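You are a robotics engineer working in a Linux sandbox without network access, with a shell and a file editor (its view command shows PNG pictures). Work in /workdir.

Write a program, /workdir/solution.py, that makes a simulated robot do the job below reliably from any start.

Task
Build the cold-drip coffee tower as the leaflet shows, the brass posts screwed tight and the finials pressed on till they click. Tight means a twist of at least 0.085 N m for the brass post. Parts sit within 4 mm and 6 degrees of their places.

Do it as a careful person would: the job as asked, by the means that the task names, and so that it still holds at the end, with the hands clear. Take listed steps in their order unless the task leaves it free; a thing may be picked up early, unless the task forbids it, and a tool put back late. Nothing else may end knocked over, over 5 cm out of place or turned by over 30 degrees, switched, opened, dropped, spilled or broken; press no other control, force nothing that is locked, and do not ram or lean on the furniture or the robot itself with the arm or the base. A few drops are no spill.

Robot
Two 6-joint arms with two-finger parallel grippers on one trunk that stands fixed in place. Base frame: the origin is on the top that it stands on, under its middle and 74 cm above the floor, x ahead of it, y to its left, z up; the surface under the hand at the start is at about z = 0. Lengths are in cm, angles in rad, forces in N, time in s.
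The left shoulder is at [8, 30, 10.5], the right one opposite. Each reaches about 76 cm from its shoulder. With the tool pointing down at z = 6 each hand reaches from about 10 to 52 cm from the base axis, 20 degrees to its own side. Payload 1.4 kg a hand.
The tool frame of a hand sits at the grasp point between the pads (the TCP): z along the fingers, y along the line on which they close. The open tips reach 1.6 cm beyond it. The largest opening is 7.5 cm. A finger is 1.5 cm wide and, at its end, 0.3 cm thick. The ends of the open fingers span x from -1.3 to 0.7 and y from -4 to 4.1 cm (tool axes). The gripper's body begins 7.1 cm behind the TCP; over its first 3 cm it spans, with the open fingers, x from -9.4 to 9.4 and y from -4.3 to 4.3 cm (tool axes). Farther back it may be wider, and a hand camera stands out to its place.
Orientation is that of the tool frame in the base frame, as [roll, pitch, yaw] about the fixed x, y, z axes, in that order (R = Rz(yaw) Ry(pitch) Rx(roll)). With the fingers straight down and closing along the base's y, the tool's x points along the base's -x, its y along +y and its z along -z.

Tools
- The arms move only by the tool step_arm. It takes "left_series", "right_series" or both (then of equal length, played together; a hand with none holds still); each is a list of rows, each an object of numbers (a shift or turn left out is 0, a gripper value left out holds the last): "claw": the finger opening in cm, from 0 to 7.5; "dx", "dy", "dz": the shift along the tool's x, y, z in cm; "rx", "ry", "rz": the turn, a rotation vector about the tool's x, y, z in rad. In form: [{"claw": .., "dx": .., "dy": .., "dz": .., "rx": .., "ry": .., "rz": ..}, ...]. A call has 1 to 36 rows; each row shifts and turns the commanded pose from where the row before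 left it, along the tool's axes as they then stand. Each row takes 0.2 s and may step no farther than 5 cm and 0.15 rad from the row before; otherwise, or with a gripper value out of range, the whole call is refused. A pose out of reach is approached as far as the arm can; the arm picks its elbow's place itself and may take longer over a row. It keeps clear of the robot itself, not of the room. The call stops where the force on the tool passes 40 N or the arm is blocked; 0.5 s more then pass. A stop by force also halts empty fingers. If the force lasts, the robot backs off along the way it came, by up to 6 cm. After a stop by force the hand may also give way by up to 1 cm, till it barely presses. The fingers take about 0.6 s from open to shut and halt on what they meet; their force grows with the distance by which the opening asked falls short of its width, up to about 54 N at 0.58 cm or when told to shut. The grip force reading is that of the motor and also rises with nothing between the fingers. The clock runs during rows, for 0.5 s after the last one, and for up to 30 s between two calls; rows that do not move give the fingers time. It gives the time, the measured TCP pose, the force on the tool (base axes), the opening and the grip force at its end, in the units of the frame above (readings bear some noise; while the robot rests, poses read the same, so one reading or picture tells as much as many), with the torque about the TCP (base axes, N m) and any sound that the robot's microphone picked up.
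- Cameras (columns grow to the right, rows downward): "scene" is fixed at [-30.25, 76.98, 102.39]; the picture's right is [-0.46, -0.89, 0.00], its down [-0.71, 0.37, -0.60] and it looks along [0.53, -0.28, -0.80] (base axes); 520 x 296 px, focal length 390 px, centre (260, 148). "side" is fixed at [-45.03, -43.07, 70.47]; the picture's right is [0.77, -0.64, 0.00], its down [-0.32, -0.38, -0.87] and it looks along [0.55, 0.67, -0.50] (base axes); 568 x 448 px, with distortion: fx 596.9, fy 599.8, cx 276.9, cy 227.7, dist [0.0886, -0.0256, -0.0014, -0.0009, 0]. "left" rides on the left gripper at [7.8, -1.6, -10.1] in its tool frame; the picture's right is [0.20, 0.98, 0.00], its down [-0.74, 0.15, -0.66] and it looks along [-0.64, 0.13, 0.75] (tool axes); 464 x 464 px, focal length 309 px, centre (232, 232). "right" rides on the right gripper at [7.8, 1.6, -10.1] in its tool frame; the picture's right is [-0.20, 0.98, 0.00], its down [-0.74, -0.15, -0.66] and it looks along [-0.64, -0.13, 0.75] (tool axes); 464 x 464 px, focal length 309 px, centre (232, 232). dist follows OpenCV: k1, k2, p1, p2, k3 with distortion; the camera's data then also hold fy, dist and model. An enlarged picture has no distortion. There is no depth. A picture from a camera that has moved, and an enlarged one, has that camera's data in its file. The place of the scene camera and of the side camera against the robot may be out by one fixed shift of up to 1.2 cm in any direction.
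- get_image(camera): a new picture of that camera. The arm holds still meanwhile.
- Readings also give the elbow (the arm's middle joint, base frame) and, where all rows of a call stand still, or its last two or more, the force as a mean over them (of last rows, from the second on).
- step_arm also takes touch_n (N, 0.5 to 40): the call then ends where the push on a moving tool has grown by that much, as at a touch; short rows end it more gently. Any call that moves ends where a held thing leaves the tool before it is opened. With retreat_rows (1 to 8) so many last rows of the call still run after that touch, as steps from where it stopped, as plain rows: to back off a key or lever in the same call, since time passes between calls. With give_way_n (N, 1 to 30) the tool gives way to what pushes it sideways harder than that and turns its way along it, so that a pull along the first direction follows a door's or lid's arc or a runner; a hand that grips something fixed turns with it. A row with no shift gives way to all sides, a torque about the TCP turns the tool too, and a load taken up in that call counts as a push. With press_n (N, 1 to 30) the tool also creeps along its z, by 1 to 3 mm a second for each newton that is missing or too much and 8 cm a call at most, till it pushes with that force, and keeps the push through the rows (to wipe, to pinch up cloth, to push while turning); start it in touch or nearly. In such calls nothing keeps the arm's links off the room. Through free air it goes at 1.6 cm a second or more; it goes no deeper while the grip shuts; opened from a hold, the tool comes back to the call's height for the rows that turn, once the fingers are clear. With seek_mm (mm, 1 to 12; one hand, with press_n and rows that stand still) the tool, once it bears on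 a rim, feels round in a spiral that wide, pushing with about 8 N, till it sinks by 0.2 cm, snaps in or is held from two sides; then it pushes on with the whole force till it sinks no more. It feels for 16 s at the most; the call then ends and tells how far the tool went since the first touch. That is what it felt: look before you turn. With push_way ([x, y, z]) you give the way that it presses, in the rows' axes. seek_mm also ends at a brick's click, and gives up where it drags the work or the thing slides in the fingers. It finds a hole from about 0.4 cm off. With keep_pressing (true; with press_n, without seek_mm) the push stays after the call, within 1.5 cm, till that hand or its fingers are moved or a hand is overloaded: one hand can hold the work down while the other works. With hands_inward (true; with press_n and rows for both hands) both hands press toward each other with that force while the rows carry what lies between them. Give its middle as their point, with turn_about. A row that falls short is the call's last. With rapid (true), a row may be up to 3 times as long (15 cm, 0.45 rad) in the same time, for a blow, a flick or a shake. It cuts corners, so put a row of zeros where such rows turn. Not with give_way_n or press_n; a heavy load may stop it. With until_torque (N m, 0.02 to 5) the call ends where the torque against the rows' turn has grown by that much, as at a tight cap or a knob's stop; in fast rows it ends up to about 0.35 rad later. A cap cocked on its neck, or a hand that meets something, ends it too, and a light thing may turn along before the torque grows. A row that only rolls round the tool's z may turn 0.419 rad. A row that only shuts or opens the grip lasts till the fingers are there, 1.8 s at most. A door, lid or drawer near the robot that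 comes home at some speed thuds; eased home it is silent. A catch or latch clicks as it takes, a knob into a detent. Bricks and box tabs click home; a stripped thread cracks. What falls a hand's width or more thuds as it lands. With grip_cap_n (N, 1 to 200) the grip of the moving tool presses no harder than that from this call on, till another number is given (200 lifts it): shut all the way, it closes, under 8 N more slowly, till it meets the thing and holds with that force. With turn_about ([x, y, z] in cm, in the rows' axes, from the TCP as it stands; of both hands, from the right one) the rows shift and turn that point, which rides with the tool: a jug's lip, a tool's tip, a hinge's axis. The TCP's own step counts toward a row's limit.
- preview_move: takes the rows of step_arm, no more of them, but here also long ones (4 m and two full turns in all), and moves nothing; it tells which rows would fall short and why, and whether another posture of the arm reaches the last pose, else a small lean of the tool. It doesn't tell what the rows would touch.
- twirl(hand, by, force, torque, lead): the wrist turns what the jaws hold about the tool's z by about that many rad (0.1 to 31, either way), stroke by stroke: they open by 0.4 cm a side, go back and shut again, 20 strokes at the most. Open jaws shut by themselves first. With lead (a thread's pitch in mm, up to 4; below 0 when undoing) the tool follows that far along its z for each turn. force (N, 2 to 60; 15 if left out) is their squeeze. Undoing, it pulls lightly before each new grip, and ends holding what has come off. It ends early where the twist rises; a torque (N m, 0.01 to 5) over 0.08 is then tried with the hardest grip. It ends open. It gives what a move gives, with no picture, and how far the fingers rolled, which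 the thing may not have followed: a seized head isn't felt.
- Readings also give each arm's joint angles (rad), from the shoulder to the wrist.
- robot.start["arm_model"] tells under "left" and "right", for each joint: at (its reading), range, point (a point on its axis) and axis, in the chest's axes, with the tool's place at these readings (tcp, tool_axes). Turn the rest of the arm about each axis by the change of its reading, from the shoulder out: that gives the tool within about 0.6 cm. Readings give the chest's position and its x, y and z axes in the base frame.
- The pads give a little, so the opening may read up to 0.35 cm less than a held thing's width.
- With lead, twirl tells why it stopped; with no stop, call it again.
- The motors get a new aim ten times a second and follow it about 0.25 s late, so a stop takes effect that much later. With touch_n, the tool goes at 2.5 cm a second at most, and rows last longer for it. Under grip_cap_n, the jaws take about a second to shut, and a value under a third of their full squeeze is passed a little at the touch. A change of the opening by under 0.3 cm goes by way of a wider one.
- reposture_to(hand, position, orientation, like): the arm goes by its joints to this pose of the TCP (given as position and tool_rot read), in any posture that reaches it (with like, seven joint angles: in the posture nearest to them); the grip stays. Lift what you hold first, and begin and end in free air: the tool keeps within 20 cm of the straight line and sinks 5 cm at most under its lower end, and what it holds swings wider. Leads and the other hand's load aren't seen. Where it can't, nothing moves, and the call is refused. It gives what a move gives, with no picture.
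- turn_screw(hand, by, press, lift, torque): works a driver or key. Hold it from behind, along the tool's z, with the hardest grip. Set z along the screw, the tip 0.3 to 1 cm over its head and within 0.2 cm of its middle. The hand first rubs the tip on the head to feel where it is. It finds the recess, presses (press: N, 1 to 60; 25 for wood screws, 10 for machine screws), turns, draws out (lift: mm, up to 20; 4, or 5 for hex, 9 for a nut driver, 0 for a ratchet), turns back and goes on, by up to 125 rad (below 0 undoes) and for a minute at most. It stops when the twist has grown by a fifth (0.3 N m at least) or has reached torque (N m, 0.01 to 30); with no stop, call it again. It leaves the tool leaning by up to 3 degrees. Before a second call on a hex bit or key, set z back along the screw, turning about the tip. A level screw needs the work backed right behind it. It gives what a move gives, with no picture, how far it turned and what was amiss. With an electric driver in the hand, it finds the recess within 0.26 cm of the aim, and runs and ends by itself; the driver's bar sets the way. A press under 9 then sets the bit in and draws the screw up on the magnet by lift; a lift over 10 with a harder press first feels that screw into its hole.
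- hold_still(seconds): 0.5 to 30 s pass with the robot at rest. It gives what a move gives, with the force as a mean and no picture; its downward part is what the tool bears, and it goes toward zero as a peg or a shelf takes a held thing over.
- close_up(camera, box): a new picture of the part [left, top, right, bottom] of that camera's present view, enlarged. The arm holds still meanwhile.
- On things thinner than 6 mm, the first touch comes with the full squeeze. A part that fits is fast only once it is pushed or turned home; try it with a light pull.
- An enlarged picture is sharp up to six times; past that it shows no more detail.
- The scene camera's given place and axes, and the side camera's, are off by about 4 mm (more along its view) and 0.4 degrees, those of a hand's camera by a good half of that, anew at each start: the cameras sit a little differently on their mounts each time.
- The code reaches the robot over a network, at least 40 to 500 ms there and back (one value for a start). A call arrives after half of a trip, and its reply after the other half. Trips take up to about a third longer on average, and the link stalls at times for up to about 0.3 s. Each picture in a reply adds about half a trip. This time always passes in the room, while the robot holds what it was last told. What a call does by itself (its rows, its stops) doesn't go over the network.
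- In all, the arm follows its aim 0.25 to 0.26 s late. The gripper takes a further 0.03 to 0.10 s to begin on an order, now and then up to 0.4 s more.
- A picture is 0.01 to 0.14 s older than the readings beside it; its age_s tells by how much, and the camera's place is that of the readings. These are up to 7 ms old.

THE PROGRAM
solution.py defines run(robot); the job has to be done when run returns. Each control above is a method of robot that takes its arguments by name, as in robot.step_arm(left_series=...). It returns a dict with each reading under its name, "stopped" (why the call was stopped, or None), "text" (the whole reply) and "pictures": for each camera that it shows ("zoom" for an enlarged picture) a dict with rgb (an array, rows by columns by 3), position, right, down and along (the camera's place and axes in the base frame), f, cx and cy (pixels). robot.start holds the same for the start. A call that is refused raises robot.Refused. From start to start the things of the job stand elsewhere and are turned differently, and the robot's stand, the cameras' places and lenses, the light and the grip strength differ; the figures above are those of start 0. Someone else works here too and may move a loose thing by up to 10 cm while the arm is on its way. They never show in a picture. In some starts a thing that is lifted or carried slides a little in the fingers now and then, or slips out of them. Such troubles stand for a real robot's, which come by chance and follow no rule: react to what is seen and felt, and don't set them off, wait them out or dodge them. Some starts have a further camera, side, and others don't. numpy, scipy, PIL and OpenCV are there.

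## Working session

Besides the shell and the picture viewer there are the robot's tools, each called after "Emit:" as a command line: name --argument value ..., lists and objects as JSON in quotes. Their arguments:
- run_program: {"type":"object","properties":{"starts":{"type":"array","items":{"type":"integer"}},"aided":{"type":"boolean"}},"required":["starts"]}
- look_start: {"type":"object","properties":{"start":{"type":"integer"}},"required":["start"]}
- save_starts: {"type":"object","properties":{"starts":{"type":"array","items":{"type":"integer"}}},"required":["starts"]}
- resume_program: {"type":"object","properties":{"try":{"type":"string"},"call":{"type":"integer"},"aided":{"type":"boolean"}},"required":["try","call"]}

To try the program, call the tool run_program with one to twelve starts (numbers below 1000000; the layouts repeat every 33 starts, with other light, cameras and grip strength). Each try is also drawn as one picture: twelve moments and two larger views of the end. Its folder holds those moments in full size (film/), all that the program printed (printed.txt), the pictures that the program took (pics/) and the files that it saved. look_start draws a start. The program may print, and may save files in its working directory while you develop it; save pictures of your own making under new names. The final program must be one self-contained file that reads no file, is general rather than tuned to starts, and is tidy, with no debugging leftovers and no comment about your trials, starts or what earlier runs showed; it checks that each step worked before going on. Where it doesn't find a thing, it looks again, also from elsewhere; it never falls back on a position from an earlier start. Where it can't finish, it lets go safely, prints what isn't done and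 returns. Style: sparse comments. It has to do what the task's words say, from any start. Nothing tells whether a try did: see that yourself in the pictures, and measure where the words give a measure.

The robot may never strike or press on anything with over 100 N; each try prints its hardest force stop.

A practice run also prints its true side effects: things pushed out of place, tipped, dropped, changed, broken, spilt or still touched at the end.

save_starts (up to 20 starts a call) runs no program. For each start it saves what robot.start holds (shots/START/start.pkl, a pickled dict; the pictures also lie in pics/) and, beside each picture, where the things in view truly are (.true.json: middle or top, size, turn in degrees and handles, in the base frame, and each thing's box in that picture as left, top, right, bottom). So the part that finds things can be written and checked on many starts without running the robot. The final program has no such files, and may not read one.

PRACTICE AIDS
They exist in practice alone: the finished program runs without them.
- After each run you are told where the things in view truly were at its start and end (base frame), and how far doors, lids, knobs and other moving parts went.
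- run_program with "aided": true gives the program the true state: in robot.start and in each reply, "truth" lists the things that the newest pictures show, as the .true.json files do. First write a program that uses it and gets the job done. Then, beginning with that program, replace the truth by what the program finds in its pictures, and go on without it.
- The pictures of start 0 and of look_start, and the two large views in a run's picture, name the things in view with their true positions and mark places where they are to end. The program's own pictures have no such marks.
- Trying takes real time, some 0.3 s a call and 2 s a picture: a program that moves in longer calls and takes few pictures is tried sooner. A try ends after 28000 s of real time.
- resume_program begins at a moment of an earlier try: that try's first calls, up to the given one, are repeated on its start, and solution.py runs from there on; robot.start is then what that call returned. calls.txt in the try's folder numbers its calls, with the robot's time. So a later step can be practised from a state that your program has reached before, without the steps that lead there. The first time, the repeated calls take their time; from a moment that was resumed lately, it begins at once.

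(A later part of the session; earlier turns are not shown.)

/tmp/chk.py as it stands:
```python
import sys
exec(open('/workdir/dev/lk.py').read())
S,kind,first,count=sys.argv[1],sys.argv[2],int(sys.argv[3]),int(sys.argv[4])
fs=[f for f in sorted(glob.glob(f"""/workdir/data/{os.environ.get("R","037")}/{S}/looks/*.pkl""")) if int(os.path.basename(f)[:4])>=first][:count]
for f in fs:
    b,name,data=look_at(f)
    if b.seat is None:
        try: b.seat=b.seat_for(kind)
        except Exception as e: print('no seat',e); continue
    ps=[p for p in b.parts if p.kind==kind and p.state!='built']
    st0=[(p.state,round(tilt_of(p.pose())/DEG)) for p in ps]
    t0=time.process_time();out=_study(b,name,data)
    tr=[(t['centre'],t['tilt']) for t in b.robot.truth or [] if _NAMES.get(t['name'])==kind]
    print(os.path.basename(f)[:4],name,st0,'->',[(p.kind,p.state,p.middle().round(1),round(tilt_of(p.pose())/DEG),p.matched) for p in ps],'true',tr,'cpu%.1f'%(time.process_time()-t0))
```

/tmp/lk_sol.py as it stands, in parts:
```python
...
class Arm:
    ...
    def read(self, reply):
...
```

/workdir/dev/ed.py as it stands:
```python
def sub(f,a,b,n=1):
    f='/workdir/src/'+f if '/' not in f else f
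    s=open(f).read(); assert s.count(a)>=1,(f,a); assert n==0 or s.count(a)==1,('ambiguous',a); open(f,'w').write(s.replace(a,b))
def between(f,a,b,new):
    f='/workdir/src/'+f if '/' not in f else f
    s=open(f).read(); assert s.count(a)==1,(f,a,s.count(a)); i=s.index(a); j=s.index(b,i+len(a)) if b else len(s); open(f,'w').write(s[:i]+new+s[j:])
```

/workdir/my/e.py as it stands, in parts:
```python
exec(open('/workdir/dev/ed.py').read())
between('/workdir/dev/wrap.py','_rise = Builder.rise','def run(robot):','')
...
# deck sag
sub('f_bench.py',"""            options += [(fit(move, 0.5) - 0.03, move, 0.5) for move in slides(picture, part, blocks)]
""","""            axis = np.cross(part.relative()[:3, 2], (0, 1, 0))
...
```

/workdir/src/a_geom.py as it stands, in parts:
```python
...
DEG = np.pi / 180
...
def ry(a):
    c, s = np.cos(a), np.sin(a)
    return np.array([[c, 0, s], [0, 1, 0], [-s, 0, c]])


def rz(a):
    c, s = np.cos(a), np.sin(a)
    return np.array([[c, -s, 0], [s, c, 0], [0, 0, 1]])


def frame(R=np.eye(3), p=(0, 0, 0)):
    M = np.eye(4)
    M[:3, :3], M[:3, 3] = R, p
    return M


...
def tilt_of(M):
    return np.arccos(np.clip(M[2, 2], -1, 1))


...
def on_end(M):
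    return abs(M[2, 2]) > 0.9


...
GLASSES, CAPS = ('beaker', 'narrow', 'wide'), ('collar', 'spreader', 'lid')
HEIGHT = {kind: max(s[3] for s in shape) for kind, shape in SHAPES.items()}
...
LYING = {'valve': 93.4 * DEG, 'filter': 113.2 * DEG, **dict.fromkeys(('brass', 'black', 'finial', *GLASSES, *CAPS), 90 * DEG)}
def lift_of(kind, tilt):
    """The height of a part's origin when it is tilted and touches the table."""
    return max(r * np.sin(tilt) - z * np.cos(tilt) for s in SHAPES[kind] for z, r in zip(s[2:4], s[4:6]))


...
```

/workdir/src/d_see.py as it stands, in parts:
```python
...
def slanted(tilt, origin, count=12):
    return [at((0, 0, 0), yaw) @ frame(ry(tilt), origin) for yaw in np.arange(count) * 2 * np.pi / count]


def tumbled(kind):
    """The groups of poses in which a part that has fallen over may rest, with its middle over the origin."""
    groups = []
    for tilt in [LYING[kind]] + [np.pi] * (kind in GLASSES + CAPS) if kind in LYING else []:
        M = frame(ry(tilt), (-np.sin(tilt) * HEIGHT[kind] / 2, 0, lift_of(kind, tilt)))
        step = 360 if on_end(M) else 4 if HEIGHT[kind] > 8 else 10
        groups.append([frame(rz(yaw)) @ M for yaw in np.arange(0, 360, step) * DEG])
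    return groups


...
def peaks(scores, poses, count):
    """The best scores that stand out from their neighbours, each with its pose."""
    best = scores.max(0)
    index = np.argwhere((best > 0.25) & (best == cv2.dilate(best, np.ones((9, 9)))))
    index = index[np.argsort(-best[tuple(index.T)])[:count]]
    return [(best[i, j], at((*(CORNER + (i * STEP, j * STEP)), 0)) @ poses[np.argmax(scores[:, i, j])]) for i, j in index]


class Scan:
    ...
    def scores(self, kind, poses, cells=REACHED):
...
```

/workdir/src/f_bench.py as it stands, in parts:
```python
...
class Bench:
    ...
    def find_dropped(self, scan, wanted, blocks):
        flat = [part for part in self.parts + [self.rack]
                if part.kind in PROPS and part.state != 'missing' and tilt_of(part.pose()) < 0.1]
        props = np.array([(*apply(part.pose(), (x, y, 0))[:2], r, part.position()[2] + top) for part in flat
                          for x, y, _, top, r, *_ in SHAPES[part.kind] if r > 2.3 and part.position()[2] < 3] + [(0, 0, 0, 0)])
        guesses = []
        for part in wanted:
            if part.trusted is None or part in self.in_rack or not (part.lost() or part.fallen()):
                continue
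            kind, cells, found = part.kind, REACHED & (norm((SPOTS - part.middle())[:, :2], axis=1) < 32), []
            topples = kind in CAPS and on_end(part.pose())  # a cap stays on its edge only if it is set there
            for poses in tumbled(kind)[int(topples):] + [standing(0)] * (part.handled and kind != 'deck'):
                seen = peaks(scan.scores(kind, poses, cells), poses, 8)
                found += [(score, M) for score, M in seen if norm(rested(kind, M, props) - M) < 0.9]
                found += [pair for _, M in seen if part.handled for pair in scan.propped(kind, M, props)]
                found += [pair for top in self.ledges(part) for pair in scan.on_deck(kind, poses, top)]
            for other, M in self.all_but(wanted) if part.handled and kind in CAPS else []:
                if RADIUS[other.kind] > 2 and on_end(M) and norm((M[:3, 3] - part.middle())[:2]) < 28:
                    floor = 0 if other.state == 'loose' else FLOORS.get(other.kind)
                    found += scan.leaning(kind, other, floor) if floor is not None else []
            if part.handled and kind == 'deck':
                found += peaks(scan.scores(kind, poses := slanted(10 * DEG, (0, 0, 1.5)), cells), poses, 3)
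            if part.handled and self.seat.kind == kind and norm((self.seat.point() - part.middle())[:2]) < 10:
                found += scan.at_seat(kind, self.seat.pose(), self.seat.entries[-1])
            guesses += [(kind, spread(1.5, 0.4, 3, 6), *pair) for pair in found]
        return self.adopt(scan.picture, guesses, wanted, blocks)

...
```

```bash
cd /workdir && sed -n 330,645p src/h_job.py
```

```text
        """Checks by sight that a part sits in its place, unless nothing of it can be seen."""
        misses = 0
        for attempt in range(6):
            if attempt:
                self.suppose_seated(part, place, 1 + misses // 2)
                lines = self.view(part, 45)
            else:
                lines = self.look(arm)
            if part in lines:
                miss, tilt = part.relative()[:3, 3] - place.offset, tilt_of(part.relative()) * max(RADIUS[part.kind], 2) ** 0.5
                if lines[part].quality > 0.55 and norm(miss[:2]) < 0.36 and -0.4 < miss[2] < 0.33 and tilt < 5.5 * DEG:
                    return
                misses += 1
            if misses > 3 or misses > 1 and attempt == 5:
                part.state = 'loose'
                if not part.matched:
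                    self.lose(part)
                raise Trouble(f'the {part.kind} does not sit in its place')
        self.suppose_seated(part, place)

    def settle(self, part, place, slack_):
        """Takes into the estimate that a part rests in its place."""
        M = part.relative()
        miss = np.r_[M[:3, 3] - place.offset, np.cross(UP, M[:3, 2])[:2]]
        G = part.motion_against(place.parent, place.parent.pose() @ at(M[:3, 3]))[:5]
        self.est.measure(G, -miss, spread(slack_, 0.05, 0.4, 0)[:5])

    # -------- screwing

    def plan_strokes(self, post):
        """The station from which the post can be turned farthest, and the headings of a stroke."""
        best, least, place = None, np.inf, place_of(post)
        for arm in self.arms.values():
            space, point = self.space(arm, [post], True), place.point()
            for lean in LEANS[(LEANS >= 0) & (LEANS < 0.6)]:
                run, grip, extra = [], grip_of('brass', lean), 1.5 * lean + self.whim() + norm((point - arm.foot)[:2]) / 50
                for heading in bearing(arm.side, point) + np.arange(120, -121, -10) * DEG if extra - 3.6 < least else []:
                    q = space.aim(at(point, heading) @ grip)
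                    run = run + [heading] if q is not None and slack(q) > 0.1 and space.clearance(q, place.opening) > 0.8 else []
                    cost = extra - min(len(run) * 10 * DEG, 3.6)
                    if len(run) > 4 and cost < least:
                        start = best_of([Station(space, place, h, grip, point, 0.3 * (run[0] - h)) for h in run[::2]])
                        if start:
                            best, least = (start, np.array(run)), cost
        if not best:
            raise Trouble('no way to turn the brass post')
        return best

    def tighten(self, post):
        """Turns the post stroke by stroke till it stands firm against a steady twist. Returns the arm that did it."""
        def heading():
            return sweep.mean() + wrap(heading_of(arm.pose()) - sweep.mean())

        def turn_to(goal, sink=0.0, **options):
            headings = np.linspace(heading(), goal, int(abs(goal - heading()) / 0.15) + 2)[1:]
            return self.follow(arm, [at(place.point() - UP * sink, h) @ station.grip for h in headings], 4, 0.135, **options)

        def screw_to(goal, **options):
            """Returns the twist with which the post resists at the end, or infinity if that stopped the hand."""
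            before = heading()
            stopped = turn_to(goal, 0.12, free=False, **options)
            post.turned += before - heading()
            return np.inf if stopped else arm.torque[2] + np.cross(arm.position() - place.point(), arm.force)[2] / 100

        station, sweep = self.plan_strokes(post)
        arm, place, limit, resists, firm = station.arm, station.place, 0.13, False, 0
        postures = [station.space.aim(at(place.point(), h) @ station.grip) for h in sweep[::3]]
        self.reach_round(station, [q for q in postures if q is not None])
        try:
            for _ in range(int(45 / np.ptp(sweep)) + 6):
                if not resists or heading() - sweep[-1] < 0.4:
                    turn_to(min(sweep[0], sweep[-1] + 1.2) if resists else sweep[0])
                self.claw(arm, 0, 200)
                if arm.width < 1.2:
                    raise Trouble('the fingers missed the brass post')
                if resists:  # the joints' friction can also stop a stroke
                    resists = np.median([screw_to(h, rest=2) for h in heading() - 0.05 * np.arange(1, 5)]) > FIRM
                    firm, limit = firm + resists, min(limit + 0.04, 0.25)
                    if resists and post.turned > 17 or firm > 3:
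                        return arm
                resists = resists or screw_to(sweep[-1], until_torque=limit) > 0.9 * FIRM
                self.claw(arm, place.opening)
            raise Trouble('the brass post does not get tight')
        finally:
            if arm.width < place.opening - 0.5:
                self.claw(arm, place.opening)
            turn_to(station.heading)
            self.rise(station)

    # -------- pushing

    def ways_out(self, part, space):
        """The level directions in which a part is free to slide, those first that lead to room within good reach."""
        M, costs = part.pose(), []
        beside = space.points[:, 2] > apply(M, SURFACE[part.kind])[:, 2].min() + 0.4
        for way in np.c_[circle(1, 24), np.zeros(24)]:
            gaps = [(HULL[part.kind].distance(apply(inverse(M), space.points - length * way)) - space.radii)[beside].min()
                    for length in range(1, SHOVE + 2)]
            end = (part.middle() + SHOVE * way)[:2]
            if min(gaps) > -0.25:
                beyond = max((space.fence @ (*end, 1)).max() + 4, 0)
                costs.append((((norm(end - space.arm.foot[:2]) - 32) / 10) ** 2 + beyond - min(gaps[-2], 4) + self.whim(), way))
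        return [way for _, way in sorted(costs, key=lambda pair: pair[0])]

    def pushes(self, part):
        """Yields ways to push a part with shut fingers: the space, the column down to the part and the direction."""
        bottom = np.r_[part.middle()[:2], apply(part.pose(), SURFACE[part.kind])[:, 2].min().clip(0)]
        leans, turns = np.array([(20, 40, 0, 56, -20), (0, -40, 40, -80, 80)]) * DEG
        for arm in self.nearest_arms(part):
            space, others = self.space(arm, alone=True), self.space(arm, [part], True)
            for way, z, lean, turn in itertools.product(self.ways_out(part, others), (0.6, 1.8), leans, turns):
                M = hand_pose(bottom + UP * z, bearing(arm.side, bottom) + turn, lean) @ at(-np.mean(TIPS, 0))
                for back in np.arange(1.5, 9, 0.7) if bottom[2] + z < part.middle()[2] + 0.2 else []:
                    poses = [at((length - back) * way) @ M for length in range(SHOVE + 1)]
                    if space.allows(poses[0]):
                        column = space.column(poses[0], poses[0][:3, 3], np.linspace(0, CRUISE + ROOMY, 7), 1)
                        if column and all(space.allows(pose) for pose, _ in column) and all(map(others.allows, poses)):
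                            yield space, column, way
                        break

    def push(self, part, space, column, way):
        arm, before, (poses, postures) = space.arm, part.middle(), zip(*column)
        self.make_way(self.other(arm), np.vstack([space.body(q) for q in [*np.linspace(arm.q, postures[-1], 4), postures[0]]]))
        self.go(arm, postures[-1], SHUT)
        self.look(arm)
        if not part.matched or norm(part.middle() - before) > 0.6:
            return
        try:
            self.follow(arm, poses[::-1], step=1.8, rest=1)
            self.follow(arm, [at(SHOVE * way) @ poses[0]], step=0.5, free=False, touch_n=20)
        finally:
            part.handled, part.trusted = True, at((before + SHOVE * way) * [1, 1, 0])
            self.in_rack.pop(part, None)
            self.lose(part)
            self.follow(arm, [pose for pose in poses if pose[2, 3] > arm.position()[2] - 0.8], step=1.8)

    # -------- the steps

    def put_aside(self, arm):
        kind = arm.load.kind
        standing_up, laid_down = self.standing_places(kind, [arm], 14), self.lying_places(kind, [arm]) if kind in LYING else []
        for place in laid_down + standing_up if kind == 'valve' else arm.load.homes + standing_up + laid_down:
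            if station := self.plan_delivery(arm, place):
                return self.set_down(station)
        raise Trouble(f'no place to put the {kind} down')

    def carry(self, parts, place):
        """Takes one of the parts for the place. Tells whether it is now in the hand; if not, it was set down on the way there."""
        route = self.plan([place_of(part) for part in parts], place)
        if not route and self.daring:
            route = self.plan([source for part in parts for source in awkward_places(part)], place)
        if not route:
            self.daring = min(self.daring + 1, 4)
            self.view(parts[0], 45)
            raise Stuck(f'no way to carry the {place.kind}')
        start, end = route[:2]
        self.take(start)
        if end.place.parent:
            return True
        self.set_down(self.plan_delivery(start.arm, end.place) or end)
        return False

    def move_off(self, part, arm):
        for place in self.free_places(part.kind, [arm])[:1]:
            self.carry([part], place)

    def clear_behind(self, seat):
        """Brings parts forward that could not be reached well once the seat is filled."""
        coming = [seat.point() + SURFACE[seat.kind]]
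        for part in self.parts:
            if part.movable() and 0 < self.access(part, coming) > self.access(part):
                self.move_off(part, self.nearest_arms(self.base)[0])

    def make_room(self, part):
        """Pushes a part into the open, or carries off one of the things that stand nearest to it."""
        if self.setbacks % 3 != 2 and (push := next(self.pushes(part), None)):
            return self.push(part, *push)
        tree = KDTree(apply(part.pose(), SURFACE[part.kind]))
        gaps = {other: tree.query(apply(other.pose(), SURFACE[other.kind]))[0].min() for other in self.parts if other.movable()}
        near = sorted((other for other, gap in gaps.items() if other is not part and gap < 9), key=gaps.get)
        for other in near[self.setbacks % 2:][:1]:
            self.move_off(other, self.nearest_arms(other)[0])

    def find(self, kind):
        self.search(lambda: not any(part.lost() and part.kind == kind for part in self.parts), 10)
        if not self.search(lambda: self.loose(kind)):
            self.setbacks += 4
            raise Trouble(f'the {kind} is not found')
        return self.loose(kind)

    def fetch(self, seat):
        """Gets a part for the seat into a hand that can set it there."""
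        for _ in range(5):
            parts = self.find(seat.kind)
            groups = [[part] for part in parts if part.fallen()] + [[part for part in parts if not part.fallen()]]
            groups = [group for group in groups if group]
            parts = [part for part in parts if part.way] or groups[self.setbacks // 4 % len(groups)]
            try:
                if self.carry(parts, seat):
                    return
            except Stuck:
                if self.daring > 2 and len(groups) == 1:
                    self.make_room(parts[0])
                raise
        raise Trouble(f'no way to carry the {seat.kind}')

    def bring(self, seat):
        """Sets a part of the right kind on the seat. Returns it and the arm that did it."""
        if self.holder() and self.holder().load.kind != seat.kind:
            self.put_aside(self.holder())
        if not self.holder():
            for part in self.find(seat.kind):
                gap = norm(part.position() - seat.pose()[:3, 3])
                if gap < 3.5 and not part.way and not part.fallen():  # it fell into its seat
                    part.way = seat.way
                    if gap < 0.6 and part.kind != 'finial':
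                        part.state = 'built'
                        self.suppose_seated(part, seat)
                        return part, self.nearest_arms(part)[0]
            if self.setbacks < 4:
                self.clear_behind(seat)
            self.fetch(seat)
        arm = self.holder()
        station = self.plan_delivery(arm, seat)
        if not station or self.holds_badly(arm) or self.setbacks % 4 == 3 and seat.kind != 'valve':
            self.put_aside(arm)
            raise Trouble(f'the {seat.kind} has to be taken anew')
        part = self.set_down(station)
        part.state = 'built'
        return part, arm

    def fit(self, seat):
        """Carries out one step of the leaflet, with new attempts where something goes wrong."""
        self.seat, self.setbacks, self.daring, part = seat, 0, 0, None
        while True:
            try:
                if not part or part.state != 'built':
                    part, arm = self.bring(seat)
                if part.kind != 'finial' and part.turned < 6:
                    self.confirm(arm, part, seat)
                if part.kind != 'brass':
                    return self.settle(part, seat, 0.1)
                part.reset(self.base, at(seat.offset), spread(0.05, 0.2, 1, 0))
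                arm = self.tighten(part)
                part.reset(self.base, at(seat.offset - UP * THREAD), spread(0.02, 0.05, 0.4, 0))
                self.base.loosen(spread(0.1, 0, 0, 1))
                return self.look(arm)
            except Trouble as trouble:
                self.setbacks += 1
                if self.setbacks > 15:
                    raise
                print(f'{trouble}; trying again')

    def inward(self, parent, z, play):
        """The shift that brings a seat towards the tower's axis, so that the offsets of stacked parts do not add up."""
        shift = (self.base.position() - apply(parent.pose(), UP * z)) * [1, 1, 0]
        return min(norm(shift), play) * unit(shift) @ parent.pose()[:3, :3]

    def seat_for(self, kind):
        """The next free seat for that kind of part."""
        if kind == 'brass':
            seats = [Place(kind, self.base, (*xy, 2.4 + THREAD)) for xy in BOLTS]
        elif kind == 'deck':
            seats = [Place(kind, self.base, (0, 0, 21.4 if self.built(kind) else 11.6))]
        else:
            below, z = RESTS_ON[kind]
            parents = sorted(self.built(below), key=lambda part: -part.position()[2])
            seats = [Place(kind, parent, UP * z + self.inward(parent, z, PLAY.get(kind, 0)))
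                     for parent in (parents if kind in ('black', 'finial') else parents[:1])]
        seats = [seat for seat in seats if all(norm(part.position() - seat.point()) > 2 for part in self.built(kind))]
        return max(seats, key=lambda seat: norm((seat.point() - self.nearest_arms(self.base)[0].foot)[:2]))

    def find_studs(self):
        for _ in range(6):
            if self.base.sharpest < 0.11:
                self.base.state = 'built'
                return
            if not self.search(lambda: self.base.state != 'missing'):
                break
            self.peek(self.arms.values(), np.c_[circle(6, 6), np.zeros(6)] + self.base.middle(), None, 36)
        raise Trouble('the studs of the base are not seen')

    def leave(self):
        """Lets go of whatever is held and takes both hands away from the tower."""
        for arm in self.arms.values():
            with contextlib.suppress(Trouble):
                if arm.load:
                    self.put_aside(arm)
            with contextlib.suppress(Trouble):
                self.make_way(arm, self.base.position() + np.array([(*p, z) for p in circle(8, 12) for z in range(0, 33, 4)]))


RESTS_ON = {
    'beaker': ('base', 1.25), 'collar': ('beaker', 6.7), 'narrow': ('deck', -0.55), 'filter': ('narrow', 1.8),
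    'spreader': ('narrow', 5.9), 'black': ('brass', 10.2), 'finial': ('black', 9.8), 'wide': ('deck', -0.62),
    'valve': ('wide', 0.3), 'lid': ('wide', 6.5),
}
PLAY = dict.fromkeys(('collar', 'narrow', 'spreader', 'wide', 'lid'), 0.07)
LEAFLET = [*['brass'] * 3, 'beaker', 'collar', 'deck', 'narrow', 'filter', 'spreader', *['black'] * 3, 'deck', *['finial'] * 3,
           'wide', 'valve', 'lid']


def run(robot):
    builder, steps = Builder(robot), list(LEAFLET)
    try:
        builder.survey()
        builder.find_studs()
        while steps:
            builder.fit(builder.seat_for(steps[0]))
            steps.pop(0)
    except Exception as trouble:
        print(f'Stopped: {trouble}. Not done: {", ".join(steps)}.')
    builder.leave()
```

```bash
cd /workdir && cat src/g_grip.py; sed -n 1,215p src/a_geom.py
```

```text
# ---------------------------------------------------------------- grips and places

# the height of the fingertips over the part's bottom, and its width between them
GRIPS = {
    'brass': (6.4, 1.7), 'black': (6.4, 1.7), 'valve': (7.55, 0.98), 'finial': (0.45, 1.8), 'filter': (2.85, 1.08),
    'collar': (0.8, 5.6), 'spreader': (0.8, 4.8), 'lid': (0.8, 5.8), 'beaker': (6.2, 5.6), 'narrow': (3.7, 4.8),
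    'wide': (4.3, 5.8), 'deck': (0.15, 5.2),
}
# heights over the seat: where the part enters something, where it is let go, where it is free; and how far the fingers open
SEATS = {
    'brass': ([0.82], 0, 6.7, 1.6), 'beaker': ([1.15], 0, 14.0, 0.9), 'collar': ([0.7], 0, 7.3, 0.9),
    'deck': ([2.6], 0, 4.6, 2.0), 'narrow': ([1.55], 0, 5.0, 1.6), 'filter': ([4.8], 0.8, 6.6, 0.6),
    'spreader': ([0.7], 0, 2.8, 1.4), 'black': ([1.6], 0, 6.0, 1.4), 'finial': ([1.2], 0.2, 3.3, 1.4),
    'wide': ([1.62], 0, 5.0, 1.4), 'valve': ([1.7], 0, 7.9, 1.4), 'lid': ([3.2, 0.7], 0, 4.8, 1.4),
}
# how far from its bottom a lying part is held
WAISTS = {'brass': 6.2, 'black': 6.2, 'valve': 8.25, 'finial': 1.2, 'filter': 3.15, 'beaker': 4.6, 'narrow': 4.2, 'wide': 4.5,
          **dict.fromkeys(CAPS, 0.65)}
# how a part is taken: how far off its waist, at what skew, and how much wider than it the fingers open
PLAIN = (0.0, 0.0, 2.4)
TIPS = [(-0.6, 0, 1.6), (0.7, 0, 1.6)]
LEANS = np.array([-32, -24, -16, -8, 0, 4, 10, 16, 22, 28, 34, 40, 45, 50, 56]) * DEG
HEADINGS = np.arange(0, 360, 6) * DEG
HOVER, THREAD, TOUCH, LAG, TIGHT, SHOVE = 0.45, 0.33, 8, 0.4, 2.5, 5
FIRM = 0.16  # N m: the twist that is asked for, and the joints' friction on top of it
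# where a part is tried, one after the other: ahead of its seat, to the left of it, and turned
SHIFTS = np.array([(0, 0, 0), (0, 0, 0), (0.15, 0, 0.025), (-0.15, 0, -0.025), (0.08, 0.14, -0.025), (0.08, -0.14, 0.025),
                   (0.3, 0, 0), (-0.3, 0, 0)])
# how much too far ahead these appear in the fingers
BEYOND = {'narrow': 0.06, 'filter': 0.13, 'wide': 0.04, 'collar': -0.04, 'lid': -0.05}


def grip_of(kind, lean, side=0):
    """The tool's pose in the frame of the part. A deck is held by its rim and its middle hole, on either side."""
    M = hand_pose((0, 0, 0), 0, lean)
    return at((-apply(M, PINCH)[0], 4.5 * side, GRIPS[kind][0] - apply(M, TIPS)[:, 2].min())) @ M


def grips_of(kind):
    if kind == 'deck':
        return [(lean, grip_of(kind, lean, side)) for lean in LEANS[LEANS >= 0] for side in (1, -1)]
    return [(lean, grip_of(kind, lean)) for lean in LEANS]


def lying_grips(kind):
    """The grips on a part that lies with its top ahead of the hand or behind it."""
    grips = []
    for lean, tilt in itertools.product(np.array([-44, -34, -20, 0, 20, 32, 42, 50]) * DEG, (LYING[kind], -LYING[kind])):
        rest, M = frame(ry(tilt), UP * lift_of(kind, abs(tilt))), hand_pose((0, 0, 0), 0, lean)
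        x, _, z = apply(rest, UP * WAISTS[kind])
        if kind != 'filter' or -85 * DEG < lean + tilt < 125 * DEG:  # else the fingers meet its disc
            shift = x - apply(M, PINCH)[0], 0, max(0.4 * z, z - 1.2) - apply(M, TIPS)[:, 2].min()
            grips.append((lean, inverse(rest) @ at(shift) @ M))
    return grips


def levelled(grip):
    return frame(rz(-heading_of(grip))) @ grip


class Place:
    """Where a part rests, given in a parent's frame, and the way up from there. A lying part's top points to yaw."""

    slant = np.zeros(3)  # the turn from upright of a part that leans on something

    def __init__(self, kind, parent, offset, way=None, tilt=0.0, yaw=None, manner=PLAIN):
        self.kind, self.parent, self.offset = kind, parent, np.array(offset, float)
        self.tilt, self.yaw, self.manner = tilt, yaw, manner
        self.entries, self.floor, self.top, gap = self.way = way or SEATS[kind]
        self.opening, self.plumb, self.lift = min(GRIPS[kind][1] + gap, OPEN), self.entries[0] + HOVER + 0.1, lift_of(kind, tilt)

    def pose(self):
        return (self.parent.pose() if self.parent else np.eye(4)) @ at(self.offset)

    def point(self):
        M = self.pose()
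        return np.r_[apply(M, UP * (0 if self.tilt or self.slant.any() else self.entries[-1]))[:2], max(M[2, 3], self.lift)]

    def headings(self, grip, wanted):
        return wanted if self.yaw is None else np.array([self.yaw + np.pi * (levelled(grip)[0, 2] < 0)])

    def holding(self, point, heading, grip):
        """The pose of the tool that holds the part at that point."""
        grip = levelled(grip)
        return frame(rot(self.slant) @ rz(heading) @ ry(np.copysign(self.tilt, grip[0, 2])), point) @ grip

    def heights(self):
        low = np.linspace(self.floor, self.plumb, int(self.plumb / 2) + 2)
        return np.r_[low, np.linspace(self.plumb, self.top, int(self.top / 2) + 2)[1:]]


def open_way(kind, z=0.0, depth=0.3, gap=PLAIN[2]):
    """The way up from a place that is not a seat."""
    return [depth], 0, max(CRUISE + ROOMY - z, HEIGHT[kind] - GRIPS[kind][0] + ROOMY), gap


def place_of(part, manner=PLAIN):
    (shift, skew, gap), M = manner, part.pose()
    if lies(M):
        N = about(apply(M, UP * (WAISTS[part.kind] + shift)), UP * skew) @ M @ at(UP * shift)
        way, yaw = open_way(part.kind, gap=gap), None if on_end(M) else np.arctan2(N[1, 2], N[0, 2])
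        return Place(part.kind, part, apply(inverse(M), N[:3, 3]), way, np.pi if on_end(M) else tilt_of(M), yaw, manner)
    depth = 1.7 if RADIUS[part.kind] < 1 and M[2, 3] > 0.5 else 0.3
    place = Place(part.kind, part, (0, 0, 0), part.way or open_way(part.kind, M[2, 3], depth, gap), manner=manner)
    if tilt_of(M) > 6 * DEG and part.state == 'loose':
        place.slant, place.plumb = tilt_of(M) * unit(np.cross(UP, M[:3, 2])), max(place.plumb, place.top - 2.5)
    return place


def awkward_places(part):
    """Further ways to take a part that is hemmed in or lies across the arm's reach."""
    shifts = (0, -2.5, 1.7) if part.fallen() and part.kind in ('brass', 'black') else (0,)
    skews = [] if not part.fallen() or part.kind in GLASSES + CAPS else [20] if HEIGHT[part.kind] < 5 else [20, 40]
    manners = [(0, 1.0), (0, PLAIN[2])] + [(side * skew * DEG, 0.8 + skew / 10) for skew in skews for side in (1, -1)]
    return [place_of(part, (shift, *manner)) for shift in shifts for manner in manners]


class Station:
    """One way for a hand to hold a part at a place and to rise from it."""

    def __init__(self, space, place, heading, grip, point=None, whim=0.0):
        self.space, self.arm, self.place, self.grip, self.heights = space, space.arm, place, grip, place.heights()
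        self.heading, self.point = place.headings(grip, [heading])[0], place.point() if point is None else point
        point, M = self.point, place.holding(self.point, self.heading, grip)
        self.way, self.cost = space.column(M, point, self.heights, place.plumb), np.inf
        if self.way:
            self.poses, self.top = [pose for pose, _ in self.way], self.way[-1][1]
            q = self.way[0][1]
            self.leeway = min(leeway(q) for height, (_, q) in zip(self.heights, self.way) if height <= place.plumb)
            refusals = sum(any(travel(q, bad) < 0.25 for _, q in self.way) for bad in self.arm.refused)
            self.flaws = (self.leeway < 0.08) + 2 * refusals
            reach, swing = norm((point - self.arm.foot)[:2]), norm(rotvec(M[:3, :3].T @ self.poses[-1][:3, :3]))
            self.cost = (5 * max(0.2 - self.leeway, 0) + 0.25 * (q[4] ** 2 + q[5] ** 2) + (reach / 50) ** 2 + swing
                         + TIGHT * self.flaws + whim + np.abs(place.manner) @ (0.2, 2, 0))
            if place.kind == 'finial' and place.way is SEATS['finial']:
                self.cost += 20 * max(0.06 - slack(pushing(q, space.frames(q), point, 18)), 0)

    def rooms(self):
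        rooms = []
        for height, (_, q) in zip(self.heights, self.way or []):
            load = (self.place.kind, inverse(self.grip)) if height > self.place.plumb + 0.5 else None
            rooms.append(self.space.clearance(q, self.place.opening, load))
            if rooms[-1] < -0.1:
                break
        return np.array(rooms or [-1])

    def price(self):
        """The cost, with that of passing close to things."""
        least, short = self.rooms.min(), np.maximum(1.4 - self.rooms, 0) ** 2
        return self.cost + 2 * short.mean() + 2 * short.max() + TIGHT * (least < 0.3) if least > 0.05 else np.inf

    def pose_at(self, height):
        k = np.interp(height, self.heights, range(len(self.heights)))
        return between(self.poses[int(k)], self.poses[int(np.ceil(k))], k % 1)

    def tight(self):
        return self.flaws > 0 or self.rooms.min() < 0.3


def stations(space, place, grip, headings, whim):
    """Those that are in reach, by their number among the headings."""
    point, headings = place.point(), place.headings(grip, headings)
    facing = (np.abs(wrap(headings - bearing(space.side, point))) < 2.3) & (norm(point - space.arm.foot) < 80)
    found = {k: Station(space, place, headings[k], grip, point, whim()) for k in np.flatnonzero(facing)}
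    return {k: station for k, station in found.items() if station.way}


def best_of(group, limit=np.inf):
    """The station with the least price, if that is under the limit."""
    best = None
    for station in sorted(group, key=lambda station: station.cost):
        if station.cost < limit and station.price < limit:
            best, limit = station, station.price
    return best


def best_pair(options):
    """Of (extra cost, stations to take at, stations to set down at) options, the cheapest two stations, or None."""
    best, least = None, np.inf
    options = [(extra + min(s.cost for s in starts), extra, starts, ends) for extra, starts, ends in options if starts and ends]
    for bound, extra, starts, ends in sorted(options, key=lambda option: option[0] + min(s.cost for s in option[3])):
        end = best_of(ends, least - bound)
        start = end and best_of(starts, least - extra - end.price)
        if start:
            best, least = (start, end), extra + start.price + end.price
    return best
"""Builds the cold-drip coffee tower.

Every part is a known solid of revolution. One Kalman filter holds the poses of the parts, the cameras and the
errors of both arms, and is corrected by matching the parts' outlines to edges in the pictures. Each part is
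looked at, gripped, lined up by sight over its seat, set down by feel and checked. Lengths are in cm.
"""
import contextlib
import copy
import functools
import itertools

import cv2
import numpy as np
from numpy.linalg import norm
from scipy.linalg import block_diag
from scipy.optimize import linear_sum_assignment
from scipy.spatial import ConvexHull, KDTree
from scipy.spatial.transform import Rotation

DEG = np.pi / 180
UP = np.array([0.0, 0.0, 1.0])


# ---------------------------------------------------------------- rigid motions

def rot(vector):
    return cv2.Rodrigues(np.array(vector, float))[0]


def rotvec(R):
    return Rotation.from_matrix(R).as_rotvec()


def rx(a):
    c, s = np.cos(a), np.sin(a)
    return np.array([[1, 0, 0], [0, c, -s], [0, s, c]])


def ry(a):
    c, s = np.cos(a), np.sin(a)
    return np.array([[c, 0, s], [0, 1, 0], [-s, 0, c]])


def rz(a):
    c, s = np.cos(a), np.sin(a)
    return np.array([[c, -s, 0], [s, c, 0], [0, 0, 1]])


def frame(R=np.eye(3), p=(0, 0, 0)):
    M = np.eye(4)
    M[:3, :3], M[:3, 3] = R, p
    return M


def at(p, yaw=0.0):
    return frame(rz(yaw), p)


def inverse(M):
    return frame(M[:3, :3].T, -M[:3, :3].T @ M[:3, 3])


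def apply(M, X):
    return np.asarray(X, float) @ M[:3, :3].T + M[:3, 3]


def raised(M, height):
    return frame(M[:3, :3], M[:3, 3] + UP * height)


def about(point, vector):
    R = rot(vector)
    return frame(R, point - R @ point)


def between(A, B, u):
    return frame(A[:3, :3] @ rot(u * rotvec(A[:3, :3].T @ B[:3, :3])), A[:3, 3] + u * (B[:3, 3] - A[:3, 3]))


def skew(p):
    return np.array([[0, -p[2], p[1]], [p[2], 0, -p[0]], [-p[1], p[0], 0]])


def adjoint(M):
    """Carries a small motion (shift, turn) from the frame M to the frame that M is given in."""
    A = np.zeros((6, 6))
    A[:3, :3] = A[3:, 3:] = M[:3, :3]
    A[:3, 3:] = skew(M[:3, 3]) @ M[:3, :3]
    return A


def wrap(angle, period=2 * np.pi):
    return (angle + period / 2) % period - period / 2


def yaw_of(M):
    return np.arctan2(M[1, 0], M[0, 0])


def tilt_of(M):
    return np.arccos(np.clip(M[2, 2], -1, 1))


def lies(M):
    return tilt_of(M) > 60 * DEG


def on_end(M):
    return abs(M[2, 2]) > 0.9


def unit(v):
    return v / (norm(v, axis=-1, keepdims=True) + 1e-12)


def circle(radius, count):
    a = np.arange(count) * 2 * np.pi / count
    return radius * np.c_[np.cos(a), np.sin(a)]


# ---------------------------------------------------------------- the arms

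SIDES = {'left': 1, 'right': -1}
WRIST_TO_TOOL = np.array([[0, 0, 1.0], [0, 1, 0], [-1, 0, 0]])
TCP_OFFSET = np.array([4.4, 0, 16.63])
UPPER_ARM, FOREARM, WRIST = 26.4, np.array([24.5, 0, 6.0]), 7.4
LIMITS = np.array([[-2.58, 2.58], [-1.535, 2.059], [-1.535, 1.483], [-1.535, 1.535], [-1.535, 1.535], [-2.059, 2.059]])
OPEN, SHUT, PINCH = 7.5, 0.5, (-0.1, 0, 0.8)


def foot_of(side):
    return np.array([6, 30.0 * SIDES[side], 10.5])


def links(side, q):
    """The frames of the six joints and of the tool."""
    turns = (rz(q[0]), ry(q[1]), ry(q[2]), ry(q[3]), rz(q[4]), rx(q[5]), WRIST_TO_TOOL)
    shifts = (foot_of(side), (2, 0, 0), (0, 0, UPPER_ARM), FOREARM, (WRIST, 0, 0), (0, 0, 0), WRIST_TO_TOOL @ TCP_OFFSET)
    return list(itertools.accumulate(map(frame, turns, shifts), np.matmul))


def joint_twists(frames):
    axes = np.array([M[:3, k] for M, k in zip(frames, (2, 1, 1, 1, 2, 0))])
    return np.c_[np.cross([M[:3, 3] for M in frames[:6]], axes), axes].T


def joints_for(side, M):
    """The joint angles that put the tool at M, or None."""
    w = M[:3, 3] - M[:3, :3] @ TCP_OFFSET - foot_of(side)
    swing = np.arctan2(w[1], w[0])
    N = rz(-swing) @ M[:3, :3] @ WRIST_TO_TOOL.T
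    pitch = np.arctan2(-N[2, 0], N[0, 0])
    u, v = np.hypot(w[0], w[1]) - 2 - WRIST * np.cos(pitch), w[2] + WRIST * np.sin(pitch)
    d = np.hypot(u, v)
    c = (UPPER_ARM ** 2 + d * d - FOREARM @ FOREARM) / (2 * UPPER_ARM * d)
    if abs(c) > 1:
        return None
    shoulder = np.arctan2(u, v) - np.arccos(c)
    fore = np.arctan2(UPPER_ARM * np.cos(shoulder) - v, u - UPPER_ARM * np.sin(shoulder)) + np.arctan2(FOREARM[2], FOREARM[0])
    return np.array([swing, shoulder, fore - shoulder, pitch - fore, np.arcsin(np.clip(N[1, 0], -1, 1)),
                     np.arctan2(-N[1, 2], N[1, 1])])


def slack(q):
    return -1.0 if q is None else min((q - LIMITS[:, 0]).min(), (LIMITS[:, 1] - q).min())


def hand_pose(p, heading, lean):
    """The tool at p with its closing line level and its fingers leaning towards heading."""
    return frame(rz(heading) @ ry(np.pi / 2 - lean) @ WRIST_TO_TOOL, p)


def heading_of(M):
    return np.arctan2(-M[0, 1], M[1, 1])


def bearing(side, p):
    return np.arctan2(*(np.asarray(p)[:2] - foot_of(side)[:2])[::-1])


class Block:
    """A convex piece of the robot or the room."""

    def __init__(self, corners):
        self.corners = np.array(corners, float)
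        hull = ConvexHull(self.corners)
        self.corners, self.planes = self.corners[hull.vertices], np.unique(np.round(hull.equations, 5), axis=0)
        self.centre = (self.corners.min(0) + self.corners.max(0)) / 2
        self.radius = norm(self.corners - self.centre, axis=1).max()
        edges = np.vstack([np.linspace(*hull.points[face[[k, k - 1]]], 20) for face in hull.simplices for k in range(3)])
        self.samples = edges[np.unique(np.round(edges / 2.5), axis=0, return_index=True)[1]]

    def distance(self, X):
        return (X @ self.planes[:, :3].T + self.planes[:, 3]).max(1)

    def hides(self, X, eye, margin):
        a = X @ self.planes[:, :3].T + self.planes[:, 3] - margin
        b = self.planes[:, :3] @ eye + self.planes[:, 3] - margin
        if b.max() < 1:
            return np.zeros(len(X), bool)
        with np.errstate(all='ignore'):
            t = a / (a - b)
        enter, leave = np.where(a > 0, t, 0).max(1), np.where(b > 0, t, 1).min(1)
        return (enter < leave) & ~((a > 0) & (b > 0)).any(1)


def box(x, y, z):
    return list(itertools.product(x, y, z))


def rod(a, b, radius):
    a, b = np.array(a, float), np.array(b, float)
    across = np.linalg.svd((b - a)[None])[2][1:]
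    return [p + r for p in (a, b) for r in circle(radius * 1.05, 8) @ across]
```

```bash
cd /workdir && sed -n 245,347p src/a_geom.py; cat dev/chk.py; cat dev/lk.py
```

```text
    """A frustum. Its edges that show: b bottom, t top, s sides, i top of the bore, j bottom of the bore."""
    return (*xy, z0, z1, r0, r0 if r1 is None else r1, bore, edges)


def post(shoulder, top):
    pin = [solid(shoulder, top - 0.43, 0.396, edges='s'), solid(top - 0.43, top, 0.4, 0.23, edges='ts')]
    return [solid(0.02, shoulder, 0.84)] + pin


def cap(radius, bore):
    return [solid(0, 0.7, radius - 0.515, radius - 0.33, bore=bore, edges='bs'),
            solid(0.7, 1.68, radius, bore=bore, edges='btsi')]


def footed_glass(radius, foot, height):
    return [solid(0.06, 0.3, 1.772, 1.9, edges='b'), solid(0.3, foot, 1.9, edges='s'),
            solid(foot, height, radius, bore=radius - 0.25, edges='btsi')]


BOLTS = circle(5.5, 3)
RACK = [(kind, (x, y, 0.8)) for kind, y in (('brass', -2.8), ('black', 2.8)) for x in (-8.75, -3.25, 2.25)]
RACK.append(('valve', (8.75, 0, 1.1)))
SHAPES = {
    'base': [solid(0, 1.21, 8.58, edges='b'), solid(1.21, 2.39, 8.58, bore=2.92, edges='btsi')]
    + [solid(2.4, 3.55, 0.29, edges='s', xy=xy) for xy in BOLTS],
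    'deck': [solid(0, 1.0, 6.995, bore=2.01, edges='btsij')] + [solid(1.0, 1.0, 0.48, edges='t', xy=xy) for xy in BOLTS],
    'brass': post(9.2, 11.8),
    'black': post(8.8, 11.0),
    'valve': [solid(0, 1.7, 0.3, edges='s'), solid(1.7, 2.13, 0.888, edges='bt'), solid(2.15, 7.5, 0.26, edges='s'),
              solid(7.5, 9.0, 0.49, edges='bs'), solid(9.0, 9.4, 0.49, 0.3, edges='ts')],
    'finial': [solid(0, 1.55, 0.893, edges='bs'), solid(1.55, 2.2, 0.9, 0.51, edges='ts')],
    'beaker': [solid(0.17, 7.4, 2.797, bore=2.55, edges='btsi')],
    'narrow': footed_glass(2.39, 1.7, 6.6),
    'wide': footed_glass(2.894, 1.76, 7.2),
    'collar': cap(2.78, 1.2),
    'spreader': cap(2.385, 0.3),
    'lid': cap(2.88, 0.735),
    'filter': [solid(0.09, 0.36, 1.98, edges='bt'), solid(0.36, 2.6, 0.296, edges='s'), solid(2.6, 3.7, 0.538)],
    'rack': [solid(0, 0.8, 3.4, xy=(x, y)) for x in (-8.75, -3.25, 2.25, 8.75) for y in (-2.8, 2.8)]
    + [solid(0.8, 2.8, 1.2, xy=(8.75, 0))],
}
GLASSES, CAPS = ('beaker', 'narrow', 'wide'), ('collar', 'spreader', 'lid')
HEIGHT = {kind: max(s[3] for s in shape) for kind, shape in SHAPES.items()}
RADIUS = {kind: max(s[4] for s in shape) for kind, shape in SHAPES.items()}
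CORE = {kind: min(HEIGHT[kind] / 2, *[s[4] for s in shape if s[2] < HEIGHT[kind] / 2 < s[3]]) for kind, shape in SHAPES.items()}
LYING = {'valve': 93.4 * DEG, 'filter': 113.2 * DEG, **dict.fromkeys(('brass', 'black', 'finial', *GLASSES, *CAPS), 90 * DEG)}


def lift_of(kind, tilt):
    """The height of a part's origin when it is tilted and touches the table."""
    return max(r * np.sin(tilt) - z * np.cos(tilt) for s in SHAPES[kind] for z, r in zip(s[2:4], s[4:6]))


def outline(kind, eye, focal, gap):
    """Points on the edges that a part shows to the eye (in its own frame), and the edges' directions there."""
    points, ways = [], []
    for x, y, z0, z1, r0, r1, bore, edges in SHAPES[kind]:
        d = eye - [x, y, (z0 + z1) / 2]
        per_cm, level = focal / norm(d) / gap, np.hypot(d[0], d[1])
        for edge in edges:
            if edge == 's':
                cosine = ((r0 + r1) / 2 + (r1 - r0) / (z1 - z0) * d[2]) / level
                if abs(cosine) > 0.95:
                    continue
                count = int(np.clip((z1 - z0) * per_cm * level / norm(d), 1, 40))
                u = (np.arange(count)[:, None] + 0.5) / count * 0.9 + 0.05
                for a in np.arctan2(d[1], d[0]) + np.array([-1, 1]) * np.arccos(cosine):
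                    low = np.array([x + r0 * np.cos(a), y + r0 * np.sin(a), z0])
                    way = np.array([x + r1 * np.cos(a), y + r1 * np.sin(a), z1]) - low
                    points.append(low + u * way)
                    ways.append(np.tile(unit(way), (count, 1)))
            else:
                r, z = {'b': (r0, z0), 't': (r1, z1), 'i': (bore, z1), 'j': (bore, z0)}[edge]
                ring = circle(1, int(np.clip(6.3 * r * per_cm, 6, 140)))
                points.append(np.c_[[x, y] + r * ring, np.full(len(ring), z)])
                ways.append(np.c_[-ring[:, 1], ring[:, 0], np.zeros(len(ring))])
    return np.vstack(points), np.vstack(ways)


def hidden_by(kind, X, eye, margin=0.03):
    """Which points the part hides from the eye (all in its own frame)."""
    hidden, D = np.zeros(len(X), bool), eye - X
    for x, y, z0, z1, r0, r1, bore, _ in SHAPES[kind]:
        if z1 == z0:
            continue
        P, r = X[:, :2] - [x, y], min(r0, r1) - margin
        with np.errstate(all='ignore'):
            ta, tb = (z0 + margin - X[:, 2]) / D[:, 2], (z1 - margin - X[:, 2]) / D[:, 2]
            a, b = (D[:, :2] ** 2).sum(1), (P * D[:, :2]).sum(1)
            root = np.sqrt(b * b - a * ((P * P).sum(1) - r * r))
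            enter = np.maximum(np.maximum(np.minimum(ta, tb), (-b - root) / a), 0)
            leave = np.minimum(np.minimum(np.maximum(ta, tb), (-b + root) / a), 1)
            through = enter < leave
            if bore:
                ends = [norm(P + D[:, :2] * t[:, None], axis=1) for t in (enter, leave)]
                through &= np.maximum(*ends) > bore + margin
        hidden |= through
    return hidden


def on_silhouette(kind, X, way, eye):
    aside = 0.15 * unit(np.cross(way, X - eye))
    return ~(hidden_by(kind, 2 * (X + aside) - eye, eye) & hidden_by(kind, 2 * (X - aside) - eye, eye))
import sys
exec(open('/workdir/dev/lk.py').read())
R,S,kind,first,count=sys.argv[1],sys.argv[2],sys.argv[3],int(sys.argv[4]),int(sys.argv[5])
fs=[f for f in sorted(glob.glob(f"/workdir/data/{R}/{S}/looks/*.pkl")) if int(os.path.basename(f)[:4])>=first][:count]
for f in fs:
    b,name,data=look_at(f)
    ps=[p for p in b.parts if p.kind==kind and p.state!='built']
    st0=[(p.state,round(tilt_of(p.pose())/DEG)) for p in ps]
    t0=time.process_time();out=_study(b,name,data)
    tr=[(t['centre'],t['tilt']) for t in b.robot.truth or [] if _NAMES.get(t['name'])==kind]
    print(os.path.basename(f)[:4],name,st0,'->',[(p.state,p.middle().round(1).tolist(),round(tilt_of(p.pose())/DEG),p.matched,p in out and round(out[p].quality,2)) for p in ps],'true',tr,'cpu%.1f'%(time.process_time()-t0))
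"""offline access to the looks of a run"""
import sys,os,glob,pickle
_src=''.join(open(f).read() for f in sorted(glob.glob('/workdir/src/[a-z]_*.py')))+open('/workdir/dev/wrap.py').read().replace('#CFG#','CFG.update(views=False)')
open('/tmp/lk_sol.py','w').write(_src);exec(compile(_src,'/tmp/lk_sol.py','exec'))
_LOG[0]=open('/dev/null','w');print=_print
def _fill(b):
    for a in b.arms.values(): a.refused=getattr(a,'refused',[])
    b.seat=getattr(b,"seat",None)
    for p in b.parts+[b.rack]: p.tumbled=getattr(p,"tumbled",p.handled or p.fallen())
    b.daring=getattr(b,"daring",0);b.decoys=getattr(b,"decoys",[])
    for p in b.parts+[b.rack]:
        if not hasattr(p,"ray"):
            p.ray,p.handled=None,False;p.trusted=p.pose() if p.ever_seen else None
            if p.ever_seen and p.state!="held": b.known_free+=list(p.position()[:2]+circle(max(RADIUS[p.kind],4),8))
            if p is b.rack and p.ever_seen: p.state="loose"
class Dummy: n=0;pics=0;truth=None
def look_at(f):
    b,name,data,k,truth=_load(f,Dummy());d=os.path.dirname(os.path.dirname(f));n=int(os.path.basename(f)[:4])
    if data['rgb'] is None: data['rgb']=cv2.imread(sorted((p for p in glob.glob(d+'/pics/*.png') if '/000_' not in p),key=lambda p:int(os.path.basename(p).split('_')[0]))[k-1])[:,:,::-1].copy()
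    b.robot.truth=truth;_fill(b)
    return b,name,data
```

```bash
cd /workdir && export OMP_NUM_THREADS=1 && cat > /tmp/e1.py <<'EOF'
exec(open('/workdir/dev/ed.py').read())
sub('a_geom.py', "    return tilt_of(M) > 60 * DEG", "    return tilt_of(M) > 66 * DEG")
sub('a_geom.py', "\n\n\ndef lift_of(kind, tilt):", "\nASLANT = {'wide': 58 * DEG, 'narrow': 71 * DEG}  # resting on the foot's rim and the shoulder\n\n\ndef lift_of(kind, tilt):")
sub('d_see.py', """def tumbled(kind):
    \"\"\"The groups of poses in which a part that has fallen over may rest, with its middle over the origin.\"\"\"
    groups = []
    for tilt in [LYING[kind]] + [np.pi] * (kind in GLASSES + CAPS) if kind in LYING else []:
        M = frame(ry(tilt), (-np.sin(tilt) * HEIGHT[kind] / 2, 0, lift_of(kind, tilt)))
        step = 360 if on_end(M) else 4 if HEIGHT[kind] > 8 else 10
        groups.append([frame(rz(yaw)) @ M for yaw in np.arange(0, 360, step) * DEG])
    return groups
""", """def tilted(kind, tilt):
    \"\"\"The poses of a part that touches the table at that tilt, with its middle over the origin.\"\"\"
    M = frame(ry(tilt), (-np.sin(tilt) * HEIGHT[kind] / 2, 0, lift_of(kind, tilt)))
    return slanted(tilt, M[:3, 3], 1 if on_end(M) else 90 if HEIGHT[kind] > 8 else 36)


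def tumbled(kind):
    \"\"\"The groups of poses in which a part that has fallen over may rest.\"\"\"
    return [tilted(kind, tilt) for tilt in [LYING[kind]] + [np.pi] * (kind in GLASSES + CAPS)] if kind in LYING else []
""")
sub('f_bench.py', """            if part.handled and kind == 'deck':
""", """            if kind in ASLANT:
                found += peaks(scan.scores(kind, poses := tilted(kind, ASLANT[kind]), cells), poses, 3)
            if part.handled and kind == 'deck':
""")
EOF
python /tmp/e1.py && python dev/chk.py 041 430 wide 766 10
```

```text
0766 left [('missing', 0)] -> [('loose', [11.8, 5.0, 3.5], 53, True, False)] true [] cpu3.4
0768 left [('missing', 0)] -> [('missing', [10.5, 0.5, 3.6], 0, False, False)] true [] cpu3.6
0770 right [('missing', 0)] -> [('missing', [10.5, 0.5, 3.6], 0, False, False)] true [] cpu2.8
0772 left [('missing', 0)] -> [('missing', [10.5, 0.5, 3.6], 0, False, False)] true [] cpu2.3
0773 side [('missing', 0)] -> [('loose', [11.5, 5.0, 3.6], 54, True, False)] true [] cpu5.0
0775 left [('missing', 0)] -> [('missing', [10.5, 0.5, 3.6], 0, False, False)] true [] cpu3.6
0777 right [('missing', 0)] -> [('missing', [10.5, 0.5, 3.6], 0, False, False)] true [] cpu3.0
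0779 left [('missing', 0)] -> [('missing', [10.5, 0.5, 3.6], 0, False, False)] true [] cpu1.5
0781 left [('missing', 0)] -> [('loose', [11.8, 5.2, 3.4], 53, True, False)] true [] cpu3.5
0783 right [('missing', 0)] -> [('missing', [10.5, 0.5, 3.6], 0, False, False)] true [] cpu1.4
```

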